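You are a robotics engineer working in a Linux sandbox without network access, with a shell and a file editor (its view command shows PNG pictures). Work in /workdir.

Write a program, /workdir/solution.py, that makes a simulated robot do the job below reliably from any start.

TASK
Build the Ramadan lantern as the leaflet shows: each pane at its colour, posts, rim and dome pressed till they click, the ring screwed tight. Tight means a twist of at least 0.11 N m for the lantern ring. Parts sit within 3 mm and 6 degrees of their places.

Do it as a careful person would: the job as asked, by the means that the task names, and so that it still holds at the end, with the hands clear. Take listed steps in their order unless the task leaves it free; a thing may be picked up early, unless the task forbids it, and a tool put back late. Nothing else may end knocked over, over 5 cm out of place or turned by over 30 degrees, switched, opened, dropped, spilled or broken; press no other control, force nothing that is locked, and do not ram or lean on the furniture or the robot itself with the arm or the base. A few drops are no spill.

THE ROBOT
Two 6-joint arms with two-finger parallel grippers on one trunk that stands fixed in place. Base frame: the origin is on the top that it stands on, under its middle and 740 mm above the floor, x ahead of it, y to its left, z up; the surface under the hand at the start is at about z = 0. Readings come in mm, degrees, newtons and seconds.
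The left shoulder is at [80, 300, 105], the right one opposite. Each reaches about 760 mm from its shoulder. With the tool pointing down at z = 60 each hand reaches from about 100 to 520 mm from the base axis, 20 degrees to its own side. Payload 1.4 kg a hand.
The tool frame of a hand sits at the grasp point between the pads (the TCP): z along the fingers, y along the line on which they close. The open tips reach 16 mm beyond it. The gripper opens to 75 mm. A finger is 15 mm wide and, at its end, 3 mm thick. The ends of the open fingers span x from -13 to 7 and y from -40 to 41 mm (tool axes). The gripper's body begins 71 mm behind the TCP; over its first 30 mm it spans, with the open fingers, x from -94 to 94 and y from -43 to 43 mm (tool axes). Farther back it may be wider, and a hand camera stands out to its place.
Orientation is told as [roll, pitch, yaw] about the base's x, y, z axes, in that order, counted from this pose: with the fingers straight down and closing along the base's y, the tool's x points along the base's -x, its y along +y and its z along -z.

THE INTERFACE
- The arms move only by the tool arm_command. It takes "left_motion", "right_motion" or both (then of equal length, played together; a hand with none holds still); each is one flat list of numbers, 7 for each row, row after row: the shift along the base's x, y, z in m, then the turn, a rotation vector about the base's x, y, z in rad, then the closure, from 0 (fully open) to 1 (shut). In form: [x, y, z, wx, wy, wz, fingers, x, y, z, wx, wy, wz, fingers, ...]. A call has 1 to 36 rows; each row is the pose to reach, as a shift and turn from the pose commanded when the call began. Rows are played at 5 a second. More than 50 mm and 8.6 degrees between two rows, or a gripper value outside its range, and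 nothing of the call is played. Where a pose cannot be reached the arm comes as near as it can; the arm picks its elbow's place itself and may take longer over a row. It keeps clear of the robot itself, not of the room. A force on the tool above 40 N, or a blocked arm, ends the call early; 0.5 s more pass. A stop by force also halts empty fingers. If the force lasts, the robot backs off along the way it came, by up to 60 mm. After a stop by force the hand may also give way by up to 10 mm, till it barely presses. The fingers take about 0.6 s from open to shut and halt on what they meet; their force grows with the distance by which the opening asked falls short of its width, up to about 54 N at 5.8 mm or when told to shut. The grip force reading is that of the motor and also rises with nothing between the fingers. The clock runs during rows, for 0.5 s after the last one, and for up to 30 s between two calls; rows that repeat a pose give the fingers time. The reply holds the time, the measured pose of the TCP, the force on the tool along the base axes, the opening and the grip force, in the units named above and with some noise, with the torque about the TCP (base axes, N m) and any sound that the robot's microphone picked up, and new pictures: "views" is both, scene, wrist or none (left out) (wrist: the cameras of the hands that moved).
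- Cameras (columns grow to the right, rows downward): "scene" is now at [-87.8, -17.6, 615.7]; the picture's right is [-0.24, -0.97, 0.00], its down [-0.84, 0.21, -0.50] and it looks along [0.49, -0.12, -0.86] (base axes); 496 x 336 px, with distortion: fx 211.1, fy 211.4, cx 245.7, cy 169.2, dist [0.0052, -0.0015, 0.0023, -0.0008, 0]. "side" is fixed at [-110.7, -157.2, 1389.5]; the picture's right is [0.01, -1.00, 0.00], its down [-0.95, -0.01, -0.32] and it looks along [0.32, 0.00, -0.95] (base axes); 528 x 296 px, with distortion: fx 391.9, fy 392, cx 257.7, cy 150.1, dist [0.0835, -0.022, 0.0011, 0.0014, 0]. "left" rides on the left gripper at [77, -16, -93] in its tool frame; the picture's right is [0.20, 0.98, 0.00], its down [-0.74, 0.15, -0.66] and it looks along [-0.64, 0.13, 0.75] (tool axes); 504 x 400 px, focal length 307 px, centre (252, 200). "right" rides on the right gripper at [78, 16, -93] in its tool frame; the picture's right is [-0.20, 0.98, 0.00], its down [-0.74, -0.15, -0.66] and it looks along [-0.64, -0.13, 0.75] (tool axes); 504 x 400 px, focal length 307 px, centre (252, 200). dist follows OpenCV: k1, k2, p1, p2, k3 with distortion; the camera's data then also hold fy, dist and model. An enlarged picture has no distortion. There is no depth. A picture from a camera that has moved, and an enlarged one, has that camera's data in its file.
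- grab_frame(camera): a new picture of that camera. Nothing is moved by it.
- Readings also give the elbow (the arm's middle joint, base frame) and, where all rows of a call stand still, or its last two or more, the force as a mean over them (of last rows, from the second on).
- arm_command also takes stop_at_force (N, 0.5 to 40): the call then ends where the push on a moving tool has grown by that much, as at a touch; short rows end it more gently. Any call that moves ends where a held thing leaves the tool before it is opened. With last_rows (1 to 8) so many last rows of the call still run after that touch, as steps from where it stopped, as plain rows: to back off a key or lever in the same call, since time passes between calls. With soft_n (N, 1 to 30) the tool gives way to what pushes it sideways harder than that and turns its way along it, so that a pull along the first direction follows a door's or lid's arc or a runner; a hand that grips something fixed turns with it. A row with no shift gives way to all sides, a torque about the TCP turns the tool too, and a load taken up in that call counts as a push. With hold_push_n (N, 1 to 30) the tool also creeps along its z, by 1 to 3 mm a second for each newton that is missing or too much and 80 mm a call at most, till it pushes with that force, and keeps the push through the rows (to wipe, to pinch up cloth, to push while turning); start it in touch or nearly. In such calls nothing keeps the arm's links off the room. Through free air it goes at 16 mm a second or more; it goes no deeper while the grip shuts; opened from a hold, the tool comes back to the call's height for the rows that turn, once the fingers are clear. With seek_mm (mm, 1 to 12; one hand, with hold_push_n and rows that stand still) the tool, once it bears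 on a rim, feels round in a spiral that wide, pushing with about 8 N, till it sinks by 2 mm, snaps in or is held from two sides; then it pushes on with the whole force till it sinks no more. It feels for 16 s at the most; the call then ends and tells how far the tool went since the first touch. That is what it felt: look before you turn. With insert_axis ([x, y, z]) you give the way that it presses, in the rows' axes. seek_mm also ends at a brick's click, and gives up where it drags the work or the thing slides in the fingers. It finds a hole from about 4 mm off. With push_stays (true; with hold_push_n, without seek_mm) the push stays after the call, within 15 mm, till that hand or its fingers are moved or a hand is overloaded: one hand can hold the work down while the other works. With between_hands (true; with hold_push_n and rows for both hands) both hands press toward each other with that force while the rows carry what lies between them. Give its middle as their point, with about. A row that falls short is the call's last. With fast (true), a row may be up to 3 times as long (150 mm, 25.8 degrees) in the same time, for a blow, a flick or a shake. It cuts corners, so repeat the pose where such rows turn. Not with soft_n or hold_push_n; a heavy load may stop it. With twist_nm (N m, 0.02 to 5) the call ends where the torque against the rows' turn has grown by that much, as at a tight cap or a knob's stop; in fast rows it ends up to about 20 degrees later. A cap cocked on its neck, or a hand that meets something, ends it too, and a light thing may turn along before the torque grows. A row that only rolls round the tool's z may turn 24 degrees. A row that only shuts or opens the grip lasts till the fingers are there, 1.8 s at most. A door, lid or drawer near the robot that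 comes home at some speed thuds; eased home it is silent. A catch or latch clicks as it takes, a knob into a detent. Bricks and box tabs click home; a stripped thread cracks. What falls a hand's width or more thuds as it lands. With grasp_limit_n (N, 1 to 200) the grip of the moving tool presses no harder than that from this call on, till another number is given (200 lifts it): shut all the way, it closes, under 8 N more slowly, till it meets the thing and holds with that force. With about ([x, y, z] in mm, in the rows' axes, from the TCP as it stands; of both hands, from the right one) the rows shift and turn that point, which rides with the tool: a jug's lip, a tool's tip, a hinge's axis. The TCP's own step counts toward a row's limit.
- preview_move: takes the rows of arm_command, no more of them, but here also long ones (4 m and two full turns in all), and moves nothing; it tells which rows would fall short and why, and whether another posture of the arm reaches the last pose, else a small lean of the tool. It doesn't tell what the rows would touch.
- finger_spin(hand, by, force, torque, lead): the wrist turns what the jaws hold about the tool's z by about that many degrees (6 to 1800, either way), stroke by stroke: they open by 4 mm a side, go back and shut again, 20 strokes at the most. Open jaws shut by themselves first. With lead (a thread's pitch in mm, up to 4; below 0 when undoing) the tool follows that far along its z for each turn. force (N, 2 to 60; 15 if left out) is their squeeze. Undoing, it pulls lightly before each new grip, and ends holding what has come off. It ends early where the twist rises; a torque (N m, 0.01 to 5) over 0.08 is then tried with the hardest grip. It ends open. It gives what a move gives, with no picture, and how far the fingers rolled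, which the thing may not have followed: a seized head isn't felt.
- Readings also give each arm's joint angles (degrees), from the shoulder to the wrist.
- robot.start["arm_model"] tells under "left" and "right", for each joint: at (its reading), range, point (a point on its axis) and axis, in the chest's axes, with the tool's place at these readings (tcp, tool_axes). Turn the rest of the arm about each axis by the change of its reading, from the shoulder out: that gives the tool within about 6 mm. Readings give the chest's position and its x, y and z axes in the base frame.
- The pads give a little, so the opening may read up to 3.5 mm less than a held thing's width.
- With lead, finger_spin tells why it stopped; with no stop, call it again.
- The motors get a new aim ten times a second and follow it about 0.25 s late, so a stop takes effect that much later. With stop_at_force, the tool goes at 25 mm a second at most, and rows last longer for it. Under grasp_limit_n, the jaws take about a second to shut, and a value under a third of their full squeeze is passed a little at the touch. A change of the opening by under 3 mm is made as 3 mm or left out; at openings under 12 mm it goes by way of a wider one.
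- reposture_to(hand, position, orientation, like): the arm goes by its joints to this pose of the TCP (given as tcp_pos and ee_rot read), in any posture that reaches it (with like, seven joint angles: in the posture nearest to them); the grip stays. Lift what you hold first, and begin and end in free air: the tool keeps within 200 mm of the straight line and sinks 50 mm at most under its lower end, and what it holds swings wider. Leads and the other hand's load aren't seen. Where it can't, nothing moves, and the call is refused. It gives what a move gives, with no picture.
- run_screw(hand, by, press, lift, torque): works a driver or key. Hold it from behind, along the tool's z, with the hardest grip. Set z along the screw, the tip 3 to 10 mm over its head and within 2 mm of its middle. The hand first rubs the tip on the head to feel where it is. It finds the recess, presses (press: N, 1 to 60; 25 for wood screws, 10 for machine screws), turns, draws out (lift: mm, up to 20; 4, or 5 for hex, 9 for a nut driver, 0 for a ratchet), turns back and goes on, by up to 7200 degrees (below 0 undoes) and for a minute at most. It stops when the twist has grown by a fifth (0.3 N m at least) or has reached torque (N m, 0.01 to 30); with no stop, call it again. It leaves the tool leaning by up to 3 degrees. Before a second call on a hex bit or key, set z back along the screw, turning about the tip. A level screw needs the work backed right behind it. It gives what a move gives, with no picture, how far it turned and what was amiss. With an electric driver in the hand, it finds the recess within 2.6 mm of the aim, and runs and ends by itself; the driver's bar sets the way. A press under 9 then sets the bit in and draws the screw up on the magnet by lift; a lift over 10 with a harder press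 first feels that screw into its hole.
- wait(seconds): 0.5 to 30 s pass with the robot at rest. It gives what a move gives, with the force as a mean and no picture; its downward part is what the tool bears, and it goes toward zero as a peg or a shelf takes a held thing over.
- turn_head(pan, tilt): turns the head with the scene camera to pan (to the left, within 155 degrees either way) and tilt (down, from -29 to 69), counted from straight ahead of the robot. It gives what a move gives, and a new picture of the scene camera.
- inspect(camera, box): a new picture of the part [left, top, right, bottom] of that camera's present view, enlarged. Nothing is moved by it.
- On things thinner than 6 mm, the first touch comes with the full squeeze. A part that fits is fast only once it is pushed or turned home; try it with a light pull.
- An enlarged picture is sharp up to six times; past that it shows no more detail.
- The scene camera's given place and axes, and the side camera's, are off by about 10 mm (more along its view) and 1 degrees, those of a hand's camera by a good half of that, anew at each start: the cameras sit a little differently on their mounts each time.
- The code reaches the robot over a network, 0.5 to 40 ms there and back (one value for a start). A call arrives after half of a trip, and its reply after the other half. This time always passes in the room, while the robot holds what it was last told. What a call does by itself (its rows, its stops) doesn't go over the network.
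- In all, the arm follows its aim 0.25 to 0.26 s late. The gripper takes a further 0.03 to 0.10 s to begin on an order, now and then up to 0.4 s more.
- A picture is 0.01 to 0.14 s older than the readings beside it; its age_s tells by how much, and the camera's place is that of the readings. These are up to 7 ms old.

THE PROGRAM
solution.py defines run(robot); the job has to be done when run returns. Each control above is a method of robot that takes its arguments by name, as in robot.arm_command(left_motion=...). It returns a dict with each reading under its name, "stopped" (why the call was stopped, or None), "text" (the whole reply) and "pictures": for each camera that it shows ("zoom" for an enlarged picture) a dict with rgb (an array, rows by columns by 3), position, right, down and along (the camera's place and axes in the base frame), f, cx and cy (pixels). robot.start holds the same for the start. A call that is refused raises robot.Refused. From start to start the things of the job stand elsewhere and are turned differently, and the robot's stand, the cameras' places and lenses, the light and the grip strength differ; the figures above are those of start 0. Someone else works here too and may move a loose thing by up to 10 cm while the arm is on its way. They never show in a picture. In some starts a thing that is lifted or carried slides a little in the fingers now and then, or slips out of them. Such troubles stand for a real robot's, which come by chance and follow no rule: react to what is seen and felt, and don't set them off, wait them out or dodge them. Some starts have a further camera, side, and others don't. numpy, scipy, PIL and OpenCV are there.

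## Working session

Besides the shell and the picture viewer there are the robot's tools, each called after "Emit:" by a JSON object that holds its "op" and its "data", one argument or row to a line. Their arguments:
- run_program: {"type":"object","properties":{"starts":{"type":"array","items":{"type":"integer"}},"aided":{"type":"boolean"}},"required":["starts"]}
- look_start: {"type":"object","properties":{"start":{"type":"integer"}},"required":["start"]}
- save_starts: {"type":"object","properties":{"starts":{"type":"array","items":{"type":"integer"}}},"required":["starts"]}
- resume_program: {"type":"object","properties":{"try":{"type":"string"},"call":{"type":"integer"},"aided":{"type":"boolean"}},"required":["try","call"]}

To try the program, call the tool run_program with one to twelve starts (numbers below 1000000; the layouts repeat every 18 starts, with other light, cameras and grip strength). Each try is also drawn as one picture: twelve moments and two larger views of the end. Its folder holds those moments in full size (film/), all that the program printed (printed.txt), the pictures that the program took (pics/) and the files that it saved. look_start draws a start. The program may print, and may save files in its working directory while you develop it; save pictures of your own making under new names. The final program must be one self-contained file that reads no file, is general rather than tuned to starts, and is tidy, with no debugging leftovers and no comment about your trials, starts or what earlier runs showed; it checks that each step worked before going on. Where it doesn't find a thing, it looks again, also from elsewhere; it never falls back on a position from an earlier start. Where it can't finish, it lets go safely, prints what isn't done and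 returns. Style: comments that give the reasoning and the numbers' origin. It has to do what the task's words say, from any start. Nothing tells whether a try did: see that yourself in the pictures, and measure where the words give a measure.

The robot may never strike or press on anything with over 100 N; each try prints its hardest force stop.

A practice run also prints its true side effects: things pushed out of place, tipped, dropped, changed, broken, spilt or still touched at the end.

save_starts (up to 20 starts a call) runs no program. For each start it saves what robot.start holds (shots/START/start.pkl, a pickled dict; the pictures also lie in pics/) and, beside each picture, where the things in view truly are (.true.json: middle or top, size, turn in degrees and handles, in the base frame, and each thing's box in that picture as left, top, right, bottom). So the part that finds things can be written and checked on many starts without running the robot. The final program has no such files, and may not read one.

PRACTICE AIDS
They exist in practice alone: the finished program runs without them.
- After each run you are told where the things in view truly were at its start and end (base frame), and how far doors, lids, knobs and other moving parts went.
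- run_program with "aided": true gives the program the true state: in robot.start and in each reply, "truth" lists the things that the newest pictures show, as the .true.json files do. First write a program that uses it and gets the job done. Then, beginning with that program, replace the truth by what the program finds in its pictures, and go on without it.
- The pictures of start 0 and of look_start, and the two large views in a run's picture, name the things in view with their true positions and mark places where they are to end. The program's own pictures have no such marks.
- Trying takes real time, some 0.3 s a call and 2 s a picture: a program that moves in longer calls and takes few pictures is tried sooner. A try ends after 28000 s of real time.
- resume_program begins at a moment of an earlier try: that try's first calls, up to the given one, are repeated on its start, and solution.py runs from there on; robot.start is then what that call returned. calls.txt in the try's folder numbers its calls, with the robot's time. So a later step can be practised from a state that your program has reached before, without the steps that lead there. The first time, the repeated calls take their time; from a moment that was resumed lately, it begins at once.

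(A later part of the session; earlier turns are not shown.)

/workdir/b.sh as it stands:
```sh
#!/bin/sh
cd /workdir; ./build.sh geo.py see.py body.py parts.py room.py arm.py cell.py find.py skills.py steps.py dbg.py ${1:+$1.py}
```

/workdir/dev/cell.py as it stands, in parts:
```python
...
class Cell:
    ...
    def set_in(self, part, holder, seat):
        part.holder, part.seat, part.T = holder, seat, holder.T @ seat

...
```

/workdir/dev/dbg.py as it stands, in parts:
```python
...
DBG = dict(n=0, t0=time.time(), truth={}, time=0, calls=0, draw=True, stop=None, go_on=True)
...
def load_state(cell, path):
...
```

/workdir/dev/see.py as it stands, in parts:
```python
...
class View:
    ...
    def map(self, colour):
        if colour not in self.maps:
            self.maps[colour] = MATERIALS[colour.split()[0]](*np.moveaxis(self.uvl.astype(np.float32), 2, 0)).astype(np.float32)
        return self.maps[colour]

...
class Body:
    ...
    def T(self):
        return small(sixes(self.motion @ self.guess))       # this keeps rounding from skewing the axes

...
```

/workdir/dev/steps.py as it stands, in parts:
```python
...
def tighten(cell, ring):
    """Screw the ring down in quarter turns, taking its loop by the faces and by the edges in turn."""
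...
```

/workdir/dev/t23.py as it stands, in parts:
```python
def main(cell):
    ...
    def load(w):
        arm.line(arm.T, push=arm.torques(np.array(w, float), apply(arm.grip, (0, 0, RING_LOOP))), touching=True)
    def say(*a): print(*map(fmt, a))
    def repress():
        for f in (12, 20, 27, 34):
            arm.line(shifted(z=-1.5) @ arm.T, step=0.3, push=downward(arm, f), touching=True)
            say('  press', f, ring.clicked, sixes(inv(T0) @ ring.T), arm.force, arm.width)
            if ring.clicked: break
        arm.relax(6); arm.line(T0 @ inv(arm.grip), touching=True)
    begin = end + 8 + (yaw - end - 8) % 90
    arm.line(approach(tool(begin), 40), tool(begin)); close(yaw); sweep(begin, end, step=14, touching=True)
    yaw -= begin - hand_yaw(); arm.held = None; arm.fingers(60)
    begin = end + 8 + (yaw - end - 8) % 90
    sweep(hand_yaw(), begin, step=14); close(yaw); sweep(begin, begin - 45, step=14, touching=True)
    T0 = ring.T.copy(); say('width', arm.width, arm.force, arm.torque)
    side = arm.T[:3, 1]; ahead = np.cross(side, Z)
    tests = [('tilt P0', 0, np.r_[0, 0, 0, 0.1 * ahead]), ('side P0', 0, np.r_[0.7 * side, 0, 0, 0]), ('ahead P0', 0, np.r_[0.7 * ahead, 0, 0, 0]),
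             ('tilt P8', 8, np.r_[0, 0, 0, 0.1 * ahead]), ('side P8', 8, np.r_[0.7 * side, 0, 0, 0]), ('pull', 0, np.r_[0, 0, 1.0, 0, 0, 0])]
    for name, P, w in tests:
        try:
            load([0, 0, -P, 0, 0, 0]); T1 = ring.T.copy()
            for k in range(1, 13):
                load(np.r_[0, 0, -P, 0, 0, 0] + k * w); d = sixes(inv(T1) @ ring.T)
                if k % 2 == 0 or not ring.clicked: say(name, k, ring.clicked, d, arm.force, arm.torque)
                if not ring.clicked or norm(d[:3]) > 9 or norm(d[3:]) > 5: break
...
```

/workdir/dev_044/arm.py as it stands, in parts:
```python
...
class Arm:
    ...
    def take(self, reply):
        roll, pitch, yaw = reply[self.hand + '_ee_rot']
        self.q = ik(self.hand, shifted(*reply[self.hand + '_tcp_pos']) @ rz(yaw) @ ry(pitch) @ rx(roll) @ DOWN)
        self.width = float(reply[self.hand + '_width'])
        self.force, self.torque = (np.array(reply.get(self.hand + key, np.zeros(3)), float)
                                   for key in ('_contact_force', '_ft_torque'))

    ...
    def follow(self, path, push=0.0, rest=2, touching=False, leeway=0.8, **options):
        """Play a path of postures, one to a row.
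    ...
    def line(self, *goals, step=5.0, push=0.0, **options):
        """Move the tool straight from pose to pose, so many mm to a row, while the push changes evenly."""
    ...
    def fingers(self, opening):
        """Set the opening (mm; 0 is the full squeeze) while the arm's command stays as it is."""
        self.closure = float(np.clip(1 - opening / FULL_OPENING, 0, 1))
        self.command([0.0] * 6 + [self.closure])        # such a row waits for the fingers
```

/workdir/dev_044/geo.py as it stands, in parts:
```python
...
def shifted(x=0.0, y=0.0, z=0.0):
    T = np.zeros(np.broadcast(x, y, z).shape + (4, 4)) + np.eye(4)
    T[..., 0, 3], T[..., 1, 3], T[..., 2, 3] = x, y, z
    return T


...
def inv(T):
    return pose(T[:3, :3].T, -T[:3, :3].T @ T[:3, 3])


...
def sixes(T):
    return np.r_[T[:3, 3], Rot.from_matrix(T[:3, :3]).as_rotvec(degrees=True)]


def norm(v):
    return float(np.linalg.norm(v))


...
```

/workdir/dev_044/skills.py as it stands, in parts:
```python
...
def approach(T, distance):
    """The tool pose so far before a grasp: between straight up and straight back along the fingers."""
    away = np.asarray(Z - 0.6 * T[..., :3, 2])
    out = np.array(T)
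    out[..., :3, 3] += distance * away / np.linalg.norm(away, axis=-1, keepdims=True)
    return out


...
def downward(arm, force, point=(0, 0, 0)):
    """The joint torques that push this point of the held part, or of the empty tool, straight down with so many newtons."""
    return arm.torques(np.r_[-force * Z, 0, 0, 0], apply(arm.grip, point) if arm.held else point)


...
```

Emit:
{"op": "resume_program", "data": {
  "try": "044_start1013",
  "call": 904
}}

```text
start 1013: the program ran to its end; ended at 1368 s after 70 calls; force stops 0; side effects: none; picture: runs/046_start1013/film.png
truly, at the start (base frame, mm): lantern base middle [271.0, -156.0, 19.0], turned -176.0 degrees; lantern candle middle [120.0, -113.0, 29.0], turned 83.0 degrees; red pane middle [454.0, 340.0, 56.0], turned 1.0 degrees; green pane middle [455.0, 260.0, 56.0], turned 1.0 degrees; blue pane middle [457.0, 180.0, 56.0], turned 1.0 degrees; red pane middle [454.0, 300.0, 56.0], turned 1.0 degrees; green pane middle [456.0, 220.0, 56.0], turned 1.0 degrees; blue pane middle [457.0, 140.0, 56.0], turned 1.0 degrees; lantern crown middle [268.0, -445.0, 6.0], turned -149.0 degrees; lantern post middle [453.0, 40.0, 54.0], turned -90.0 degrees; lantern post middle [453.0, 0.0, 54.0], turned -90.0 degrees; lantern post middle [453.0, -40.0, 54.0], turned -90.0 degrees; lantern post middle [453.0, -80.0, 54.0], turned -90.0 degrees; lantern post middle [453.0, -120.0, 54.0], turned -90.0 degrees; lantern post middle [453.0, -160.0, 54.0], turned -90.0 degrees; lantern rim middle [329.0, 20.0, 8.0], turned -88.0 degrees
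truly, at the end (base frame, mm): lantern base middle [218.0, 30.0, 19.0], turned -176.0 degrees; red pane middle [222.0, -19.0, 67.0], turned 4.0 degrees; green pane middle [174.0, 51.0, 67.0], turned -116.0 degrees; blue pane middle [178.0, 2.0, 67.0], turned -56.0 degrees; lantern crown middle [218.0, 30.0, 208.0], turned -44.0 degrees; lantern post middle [187.0, 76.0, 79.0], turned -123.0 degrees; lantern post middle [162.0, 26.0, 79.0], turned -43.0 degrees; lantern post middle [194.0, -21.0, 79.0], turned -61.0 degrees; lantern rim middle [218.0, 30.0, 128.0], turned -116.0 degrees; lantern dome middle [218.0, 30.0, 175.0], turned -176.0 degrees; lantern ring middle [218.0, 30.0, 246.0], turned 60.0 degrees; lantern leaflet middle [477.0, -440.0, 147.0], turned -89.0 degrees
width 4.80 [2.2 1.1 0.6] [-0.06 -0.05 0.11]
tilt P0 2 True [0.07 -0.83 -0.03 -0.19 0.01 0.06] [1.2 1.6 0.8] [-0.16 -0.09 0.04]
tilt P0 4 True [0.01 -1.28 0.27 -0.94 0.1 -0.54] [1.6 1.8 -0.1] [-0.21 -0.16 0.02]
tilt P0 6 True [-0.3 -3.8 0.2 -2.6 0.6 -1.5] [1.9 0.8 2.] [-0.34 -0.18 0.01]
tilt P0 8 True [-0.8 -5.4 0.5 -4.8 0.6 -3.3] [2.6 1 0.7] [-0.29 -0.29 0.03]
tilt P0 ended 8 True
side P0 2 True [0.29 -0.79 0.06 0.11 -0.04 0.26] [2.7 -1 0.3] [0.06 0.02 -0.04]
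side P0 4 True [0.19 -1.14 0.36 0.11 -0 0.17] [3.4 -2.9 0.4] [0.01 -0.06 -0.02]
side P0 6 True [0.23 -1.12 0.2 0.18 -0.01 0.1] [3.6 -2.7 0.4] [-0.01 -0.05 -0.05]
side P0 8 True [0.4 -2.5 0.7 0.1 -0 0.5] [3.9 -3.3 0.4] [-0.03 -0.07 -0.12]
side P0 10 True [0.8 -9.8 1.9 -0.2 -0.1 2.5] [4.4 -3.3 -0.2] [-0.08 -0.29 -0.12]
side P0 ended 10 True
ahead P0 2 True [-0.19 -0.15 -0.16 -0.18 0.29 0.17] [-1.2 1.1 1.5] [-0.27 0.07 -0.04]
ahead P0 4 True [-0.25 -0.11 -0.22 -0.21 0.36 0.26] [-2.2 1 0.5] [-0.22 0.1 -0.03]
ahead P0 6 True [-0.24 -0.35 -0.38 -0.27 0.51 0.29] [-2.4 -1.3 0.6] [-0.25 0.08 -0.03]
ahead P0 8 True [-0.5 -0.29 -0.27 -0.27 0.59 0.29] [-3.2 -3.6 1.6] [-0.26 0.04 0.01]
ahead P0 10 True [-0.75 -0.38 -0.5 -0.48 0.72 0.41] [-4.5 -3.6 0.9] [-0.27 0.11 -0.03]
ahead P0 12 True [-1.33 -0.17 -0.28 -0.56 0.9 0.4] [-4 -4.8 -0.4] [-0.26 0.1 -0.08]
ahead P0 ended 12 True
tilt P8 ended 1 True
side P8 ended 1 True
pull 2 True [-0.1 -2.1 -0.3 -0.2 -0 0.3] [0.5 -0.3 -0.6] [-0.13 0.01 0.01]
pull 4 True [0.16 -1.09 -2 -0.16 -0.29 0.09] [-0.2 -0.2 -2.7] [-0.15 -0.01 0.01]
pull 6 True [0.3 -0.7 -4 -0.3 -0.5 0.] [-0.1 -0.8 -3.1] [-0.19 0.04 -0.02]
pull 8 True [0.7 -1.1 -5.5 -0.4 -0.8 -0.1] [0.6 -1.4 -7.] [-0.11 -0.01 0.06]
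pull 10 True [1.1 0.3 -7.1 -0.2 -0.9 -1.] [0.8 -1 -9.8] [-0.16 0.03 0.06]
pull 12 True [1.5 0.5 -9 -0.3 -1.1 -1.2] [0.7 0.4 -11.2] [-0.14 0.09 0.05]
pull ended 12 True
BUILT
real 280 sim 1368 calls 974 arm 271 pics 2
```

```bash
cd /workdir && cat > dev/t24.py <<'E'
def main(cell):
    import glob
    global note
    load_state(cell, glob.glob('/workdir/runs/044_start1013/m0904*')[0]); DBG['draw'] = False
    ring = cell.parts[-1]; cell.fitting = ring; ring.clicked = True
    for a in cell.arms.values(): a.take(cell.robot.start)
    arm = cell.right; travel = arm.travel; arm.travel = lambda *a, **k: None
    _note = note
    def note(*a, **k):
        _note(*a, **k)
        if a[0] in ('stroke', '   end', '  TEXT'): print(DBG['calls'], *map(fmt, a))
        if a[0] == '   end' and DBG['calls'] > 950: raise Enough
    try: tighten(cell, ring)
    except Enough: pass
    arm.travel = travel; arm.line(approach(arm.T, 40))
E
./b.sh t24; for r in 044_start1010 044_start1013 044_start1014 042_start89 043_start1019 044_start1024 044_start1025; do echo $r $(grep -c "^c[0-9]* held [1-9-]" runs/$r/log.txt) $(grep -c "left the tool" runs/$r/log.txt) $(grep "^c[0-9]* hover" runs/$r/log.txt | awk '{if ($3>4) n++} END {print n}'); done
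```

```text
044_start1010 26 1 1
044_start1013 25 0 8
044_start1014 37 0 3
042_start89 60 0 3
043_start1019 103 0 10
044_start1024 44 0 3
044_start1025 39 0 2
```

Emit:
{"op": "resume_program", "data": {
  "try": "044_start1013",
  "call": 904
}}

```text
start 1013: the program ran to its end; ended at 1380 s after 54 calls; force stops 0; side effects: none; picture: runs/047_start1013/film.png
truly, at the start (base frame, mm): lantern base middle [271.0, -156.0, 19.0], turned -176.0 degrees; lantern candle middle [120.0, -113.0, 29.0], turned 83.0 degrees; red pane middle [454.0, 340.0, 56.0], turned 1.0 degrees; green pane middle [455.0, 260.0, 56.0], turned 1.0 degrees; blue pane middle [457.0, 180.0, 56.0], turned 1.0 degrees; red pane middle [454.0, 300.0, 56.0], turned 1.0 degrees; green pane middle [456.0, 220.0, 56.0], turned 1.0 degrees; blue pane middle [457.0, 140.0, 56.0], turned 1.0 degrees; lantern crown middle [268.0, -445.0, 6.0], turned -149.0 degrees; lantern post middle [453.0, 40.0, 54.0], turned -90.0 degrees; lantern post middle [453.0, 0.0, 54.0], turned -90.0 degrees; lantern post middle [453.0, -40.0, 54.0], turned -90.0 degrees; lantern post middle [453.0, -80.0, 54.0], turned -90.0 degrees; lantern post middle [453.0, -120.0, 54.0], turned -90.0 degrees; lantern post middle [453.0, -160.0, 54.0], turned -90.0 degrees; lantern rim middle [329.0, 20.0, 8.0], turned -88.0 degrees
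truly, at the end (base frame, mm): lantern base middle [218.0, 29.0, 19.0], turned -176.0 degrees; red pane middle [222.0, -19.0, 67.0], turned 4.0 degrees; green pane middle [175.0, 50.0, 67.0], turned -116.0 degrees; blue pane middle [178.0, 2.0, 67.0], turned -56.0 degrees; lantern crown middle [218.0, 29.0, 208.0], turned -44.0 degrees; lantern post middle [187.0, 76.0, 79.0], turned -123.0 degrees; lantern post middle [162.0, 25.0, 79.0], turned -43.0 degrees; lantern post middle [194.0, -21.0, 79.0], turned -60.0 degrees; lantern rim middle [218.0, 29.0, 128.0], turned -116.0 degrees; lantern dome middle [218.0, 29.0, 175.0], turned -176.0 degrees; lantern ring middle [218.0, 29.0, 244.0], turned 105.0 degrees; lantern leaflet middle [477.0, -440.0, 147.0], turned -89.0 degrees
909 stroke 0 6.44 15.31 35.31 36.40 [-1 -0.53 -0.38]
910    end 0.98 0.09 [1.2 -0.3 1.] 36.40 False
914 stroke 1 6.34 -18.89 91.11 5.20 [2 -1.5 0.6]
915    end 0.31 0.05 [-1.5 -2.4 0.7] 5.20 False
919 stroke 2 6.09 -109.64 90.36 36.40 [1.09 1.31 0.03]
920    end 0.26 0.08 [-0.9 -1.7 -0.1] 36.40 False
927 stroke 3 5.72 159.70 89.70 4.80 [2.1 -0.8 0.6]
928    end 0.26 0.07 [0.5 -1.4 -0.6] 4.80 False
932 stroke 4 5.47 69.99 89.99 36.40 [1.6 2.2 0.7]
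933    end -0.23 0.06 [1.6 -1 -0.1] 36.40 False
937 stroke 5 5.22 -20.35 89.65 4.80 [2 -0 -0.1]
938    end 0.08 0.05 [0.3 -0.1 1.1] 4.80 False
945 stroke 6 4.96 -110.20 89.80 36.40 [1.4 -0.37 1.27]
946    end 0.37 0.09 [1.1 -2.8 -0.8] 36.40 False
949 stroke 7 4.72 -199.63 90.37 4.80 [0.92 1.77 0.82]
950    end 0.38 0.07 [1.4 -1.7 0.] 4.80 False
953 stroke 8 4.47 -289.62 90.38 36.40 [1.07 0.04 0.26]
954    end 0.52 0.07 [1.2 -1.4 0.2] 36.40 False
BUILT
real 262 sim 1380 calls 958 arm 245 pics 7
```

```bash
cd /workdir && python3 - <<'E'
s=open('dev/t23.py').read()
s=s[:s.index("    tests = [")].replace("arm.line(arm.T, push=arm.torques","arm.line(T0 @ inv(arm.grip), step=20, push=arm.torques")+'''    print(DBG['last']['text'])
    def back():
        arm.line(T0 @ inv(arm.grip), step=2, touching=True)
        if not ring.clicked: repress()
    try:
        for P in (0, 10):
            for name, w in (('side', side), ('-ahead', -ahead), ('ahead', ahead)):
                arm.line(T0 @ inv(arm.grip), step=0.3, push=downward(arm, P), touching=True); T1 = ring.T.copy()
                for k in np.arange(3, 17, 1.5):
                    load(np.r_[k * w - P * Z, 0, 0, 0]); d = sixes(inv(T1) @ ring.T)
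                    if not ring.clicked or norm(d[:2]) > 12: break
                say(name, P, 'ended', k, ring.clicked, d, arm.force, arm.torque, arm.width)
                back()
        T1 = ring.T.copy()
        for k in range(10, 26, 3):
            load([0, 0, k, 0, 0, 0]); d = sixes(inv(T1) @ ring.T); say('pull', k, ring.clicked, d, arm.force)
            if not ring.clicked or d[2] > 4: break
        arm.follow([arm.joints] * 5, push=np.linspace(arm.push, 0 * arm.push, 6)[1:], touching=True); back()
        for size in (4, 7, 10):
            for name, w in (('side', side), ('ahead', ahead)):
                G = T0 @ inv(arm.grip)
                arm.line(shifted(*size * w) @ G, shifted(*-size * w) @ G, G, step=25, touching=True); say('jerk', name, size, ring.clicked); back()
    except Trouble as e: say('TROUBLE', e)
    arm.held = None; arm.fingers(60); arm.line(approach(arm.T, 40)); cell.set_in(ring, cell.base, ring.seat)
'''
open('dev/t25.py','w').write(s)
E
./b.sh t25
```

```text
(no output)
```

Emit:
{"op": "resume_program", "data": {
  "try": "044_start1013",
  "call": 904
}}

```text
start 1013: the program ran to its end; ended at 1333 s after 36 calls; force stops 0; side effects: none; picture: runs/048_start1013/film.png
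truly, at the start (base frame, mm): lantern base middle [271.0, -156.0, 19.0], turned -176.0 degrees; lantern candle middle [120.0, -113.0, 29.0], turned 83.0 degrees; red pane middle [454.0, 340.0, 56.0], turned 1.0 degrees; green pane middle [455.0, 260.0, 56.0], turned 1.0 degrees; blue pane middle [457.0, 180.0, 56.0], turned 1.0 degrees; red pane middle [454.0, 300.0, 56.0], turned 1.0 degrees; green pane middle [456.0, 220.0, 56.0], turned 1.0 degrees; blue pane middle [457.0, 140.0, 56.0], turned 1.0 degrees; lantern crown middle [268.0, -445.0, 6.0], turned -149.0 degrees; lantern post middle [453.0, 40.0, 54.0], turned -90.0 degrees; lantern post middle [453.0, 0.0, 54.0], turned -90.0 degrees; lantern post middle [453.0, -40.0, 54.0], turned -90.0 degrees; lantern post middle [453.0, -80.0, 54.0], turned -90.0 degrees; lantern post middle [453.0, -120.0, 54.0], turned -90.0 degrees; lantern post middle [453.0, -160.0, 54.0], turned -90.0 degrees; lantern rim middle [329.0, 20.0, 8.0], turned -88.0 degrees
truly, at the end (base frame, mm): lantern base middle [214.0, 40.0, 19.0], turned -167.0 degrees; red pane middle [225.0, -5.0, 67.0], turned 13.0 degrees; green pane middle [168.0, 53.0, 67.0], turned -106.0 degrees; blue pane middle [179.0, 6.0, 67.0], turned -47.0 degrees; lantern crown middle [214.0, 40.0, 209.0], turned -35.0 degrees; lantern post middle [176.0, 80.0, 79.0], turned -113.0 degrees; lantern post middle [160.0, 27.0, 79.0], turned -34.0 degrees; lantern post middle [198.0, -14.0, 79.0], turned -51.0 degrees; lantern rim middle [214.0, 40.0, 128.0], turned -107.0 degrees; lantern dome middle [214.0, 39.0, 176.0], turned -166.0 degrees; lantern ring middle [214.0, 39.0, 247.0], turned 61.0 degrees; lantern leaflet middle [477.0, -440.0, 147.0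], turned -89.0 degrees
width 4.80 [2.7 2.4 0.7] [-0.36 0.05 0.11]
time: 1287.1
left_tcp_pos: [201.4, 141.3, 257.1]
left_ee_rot: [-28.9, -53.6, -48.5]
left_contact_force: [0.2, -0.4, 0.1]
left_ft_torque: [-0.01, 0.05, 0.02]
left_width: 14.0
left_gripper_force: 0.0
left_joint angles: [14.7, -31.7, 0.0, 109.0, 71.2, 37.5, -32.7]
left_elbow: [-55.0, 330.2, 330.0]
right_tcp_pos: [216.1, 17.4, 257.8]
right_ee_rot: [3.8, -60.0, 56.8]
right_contact_force: [2.7, 2.4, 0.7]
right_ft_torque: [-0.36, 0.05, 0.11]
right_width: 4.8
right_gripper_force: 59.1
right_joint angles: [64.8, -21.4, 0.0, 110.1, 31.2, 93.1, 4.0]
right_elbow: [28.1, -369.1, 351.0]
right joints allow a turn about the tool's z of: [110.0, -120.0]
chest position: [0.1, -0.0, 104.9]
chest axes: [[1.0, 0.0, 0.0], [0.0, 1.0, 0.0], [0.0, 0.0, 1.0]]
head pan, tilt: [-0.1, 52.0]
side 0 ended 10.50 True [-1.7 -19.1 3.4 -2 0.9 4.1] [5.1 0.4 -1.6] [-0.05 -0.39 -0.08] 5.20
-ahead 0 ended 16.50 True [14 2.3 1.9 0.3 -1.1 -0.4] [3 5.9 5.] [0.11 -0.15 0.03] 4.80
  press 12 False [7.8 -1.9 -5.3 -0.8 -0.9 -0.1] [-1.6 0.3 15.6] 4.40
TROUBLE the right arm fell short: stopped in row 8 (right hand): the arm was blocked; the commanded pose is now the measured one
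BUILT
real 193 sim 1333 calls 940 arm 180 pics 3
```

```bash
cd /workdir; cat b.sh; wc -l dev/*.py; sed -n 1,140p dev/steps.py
```

```text
#!/bin/sh
cd /workdir; ./build.sh geo.py see.py body.py parts.py room.py arm.py cell.py find.py skills.py steps.py dbg.py ${1:+$1.py}
   191 dev/arm.py
    70 dev/body.py
   209 dev/cell.py
    94 dev/dbg.py
    32 dev/dv.py
   266 dev/find.py
   164 dev/geo.py
     9 dev/head.py
    65 dev/kin.py
    11 dev/main.py
    55 dev/makers.py
    74 dev/parts.py
   187 dev/room.py
   358 dev/see.py
   235 dev/sim.py
   408 dev/skills.py
   644 dev/steps.py
    29 dev/t1.py
    40 dev/t10.py
    47 dev/t11.py
    16 dev/t12.py
    20 dev/t13.py
    18 dev/t14.py
    10 dev/t15.py
    15 dev/t16.py
    29 dev/t17.py
    25 dev/t18.py
    30 dev/t19.py
    33 dev/t2.py
    16 dev/t20.py
    14 dev/t21.py
    27 dev/t22.py
    45 dev/t23.py
    15 dev/t24.py
    55 dev/t25.py
    19 dev/t3.py
    44 dev/t4.py
    24 dev/t5.py
    11 dev/t6.py
    26 dev/t7.py
    13 dev/t8.py
    28 dev/t9.py
    24 dev/tcom.py
    52 dev/x0.py
    34 dev/x1.py
  3831 total
# ---------------------------------------------------------------- making room, and putting things right

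def free_hands(cell):
    """Take any push off, let go of what is better not lifted, and get out of tight places."""
    for arm in cell.arms.values():
        part = arm.held
        if arm.push.any() and not (part and part.clicked):
            arm.relax()
        with contextlib.suppress(Trouble):
            if part and (arm.width < 0.4 * arm.held_width or part not in cell.parts or part.clicked):
                let_go(arm, 12)
            elif clearance(arm, arm.joints)[0] < 8 or part and part.T[2, 3] < 15:
                arm.line(shifted(z=25) @ arm.T if part else approach(arm.T, 30))


def recover(cell, thing):
    """After a failed step, get the hands clear and find out where the thing is."""
    free_hands(cell)
    arm = cell.hand_with(thing)
    if arm and arm.manner is thing.across:
        set_aside(arm)
    elif arm or thing.holder is cell.base or not cell.marks:        # without marks, the survey begins afresh anyway
        return
    if thing.T is not None:
        arm = cell.nearest_arm(thing)
        if thing.taken_from[0] in cell.racks and thing.is_over(*thing.taken_from):       # it may have dropped back
            cell.set_in(thing, *thing.taken_from)
        if thing.holder:
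            if not look_over(arm, thing.holder):
                locate(cell, thing.holder)
            if look_over(arm, thing):
                return
        elif thing.is_over(cell.base, thing.seat):
            check_base(cell)
            thing.T = cell.base.T @ thing.seat
            if turn_to(arm, apply(thing.T, thing.middle), (170, 260), [thing]) and check_seat(arm, thing, 6):
                return
        elif abs(apply(thing.T, thing.points)[:, 2].min()) < 8 and look_over(arm, thing):
            return
    locate(cell, thing)


def has_gone(cell, thing):
    """Whether the head has a good sight of the thing's place, and the thing is not there."""
    found = glance(cell, 'scene', thing, shift=(6, 6, 3))
    return found.shown > 30 and found.share < 0.3 or found.good(0.6) and norm((found.T - thing.T)[:3, 3]) > 10


def check_base(cell):
    if has_gone(cell, cell.base):
        locate(cell, cell.base)


def check_table(cell):
    """Someone else works here too: find anew whatever is no longer at its place on the table."""
    for thing in [cell.base] + cell.parts:
        if thing.holder is None and not cell.hand_with(thing) \
                and (thing.T is None or apply(thing.T, thing.points)[:, 2].min() < 8 and has_gone(cell, thing)):
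            locate(cell, thing)


def persist(cell, thing, step, tries=8):
    """Do a step with a thing; after each failure, take stock and begin it again."""
    for attempt in range(tries):
        try:
            note('=====', getattr(step, '__name__', 'pull'), thing.name, attempt, DBG['time'])
            if attempt:
                recover(cell, thing)
            return step(cell, thing)
        except (Trouble, ValueError) as trouble:        # the sums end in the latter where there is nothing to reckon with
            print('%s: %s' % (thing.name, trouble))
            note('TROUBLE', thing.name, trouble, where(trouble))
    raise Trouble('no success with the %s in %d tries' % (thing.name, tries))


def in_the_way(cell, site, spots, radius):
    """Whether things of this radius at these spots would stop the base on its way to the site, or crowd it there."""
    gaps = cdist(np.atleast_2d(spots)[:, :2], np.linspace(cell.base.T[:2, 3], site[:2], 12))
    # 160 mm leave the gripper's body room beside the finished lantern.
    return (gaps.min(1) < np.minimum(cell.base.radius + radius + 10, gaps[:, 0] - 1)) | (gaps[:, -1] < 160)


def free_spots(cell, part, arm, count):
    """Spots on the table, some way apart, that have room for the part and suit this arm."""
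    spots = block(np.arange(160, 420, 15), np.arange(-560, 440, 15), (0,))
    room = table_gaps(cell, spots, [part], part.radius + 70) - part.radius
    cost = np.abs(np.linalg.norm(spots - arm.shoulder, axis=1) - 250) + 0.3 * cdist(spots, part.T[None, :3, 3])[:, 0] - 2 * room
    cost[(room < 15) | in_the_way(cell, cell.site[:3, 3], spots, part.radius + 10)] = np.inf
    chosen = []
    while len(chosen) < count and np.isfinite(cost.min()):
        chosen.append(spots[np.argmin(cost)])
        cost[np.linalg.norm(spots - chosen[-1], axis=1) < 50] = np.inf
    return np.reshape(chosen, (-1, 3))


def put_down(arm, goals):
    """Set the held part on the table in one of these poses."""
    T = goals[easiest(arm, shifted(z=4) @ goals, 21)]
    arm.travel(shifted(z=25) @ T @ inv(arm.grip))
    arm.line(shifted(z=5) @ T @ inv(arm.grip))
    arm.line(shifted(z=-4) @ T @ inv(arm.grip), step=2, touching=True)
    let_go(arm).T = T


def set_aside(arm):
    """Set the held part on a free spot of the table, as it is held."""
    spots = shifted(*free_spots(arm.cell, arm.held, arm, 6).T)
    rest = arm.held.rests[-1] if arm.manner is arm.held.across else arm.held.resting(arm.held.T)
    put_down(arm, (spots[:, None] @ rz(np.arange(0, 360, 20)) @ rest).reshape(-1, 4, 4))


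def shift(cell, part, arms=None):
    """Move a part to a free spot, turned so that one of these arms can easily take it. Tells whether any grasp would do."""
    goals, (hold, rest) = [], (part.across, part.rests[-1]) if part.fallen else (part.hold, part.rests[0])
    for arm in arms or cell.arms.values():
        poses = (shifted(*free_spots(cell, part, arm, 5).T)[:, None] @ rz(np.arange(0, 360, 30)) @ rest).reshape(-1, 4, 4)
        score = ease_at(arm, poses[:, None] @ hold.poses, hold.opening, [part]).max(1)
        goals += list(poses[score > score.max(initial=-np.inf) - 4])
    if not goals:
        raise Trouble('there is no free spot for the %s' % part.name)
    goals = np.array(goals)
    arm = grab(cell, part, [part.hold] + part.spare, goals, 25)
    if arm:
        put_down(arm, goals)
        if not see(arm, part):
            raise Trouble('the %s is not where it was set down' % part.name)
    return arm is not None


def slide(cell, thing, hold, goal, force):
    """Pinch a thing that is too big to lift, and drag it over the table to the goal.

    It takes about so many newtons, which the arm is asked for beforehand; later it is asked for what it took."""
    own = [thing] + cell.parts_in(thing)
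    scores = np.array([np.minimum(ease_at(arm, thing.T @ hold.poses, hold.opening, [thing]),
                                  ease_at(arm, goal @ hold.poses, hold.opening, own)) - hold.costs for arm in cell.arms.values()])
    if np.isinf(scores.max()):
        raise Trouble('no hand can drag the %s' % thing.name)
    i, k = np.unravel_index(np.argmax(scores), scores.shape)
    arm, moment = list(cell.arms.values())[i], 0.0
```

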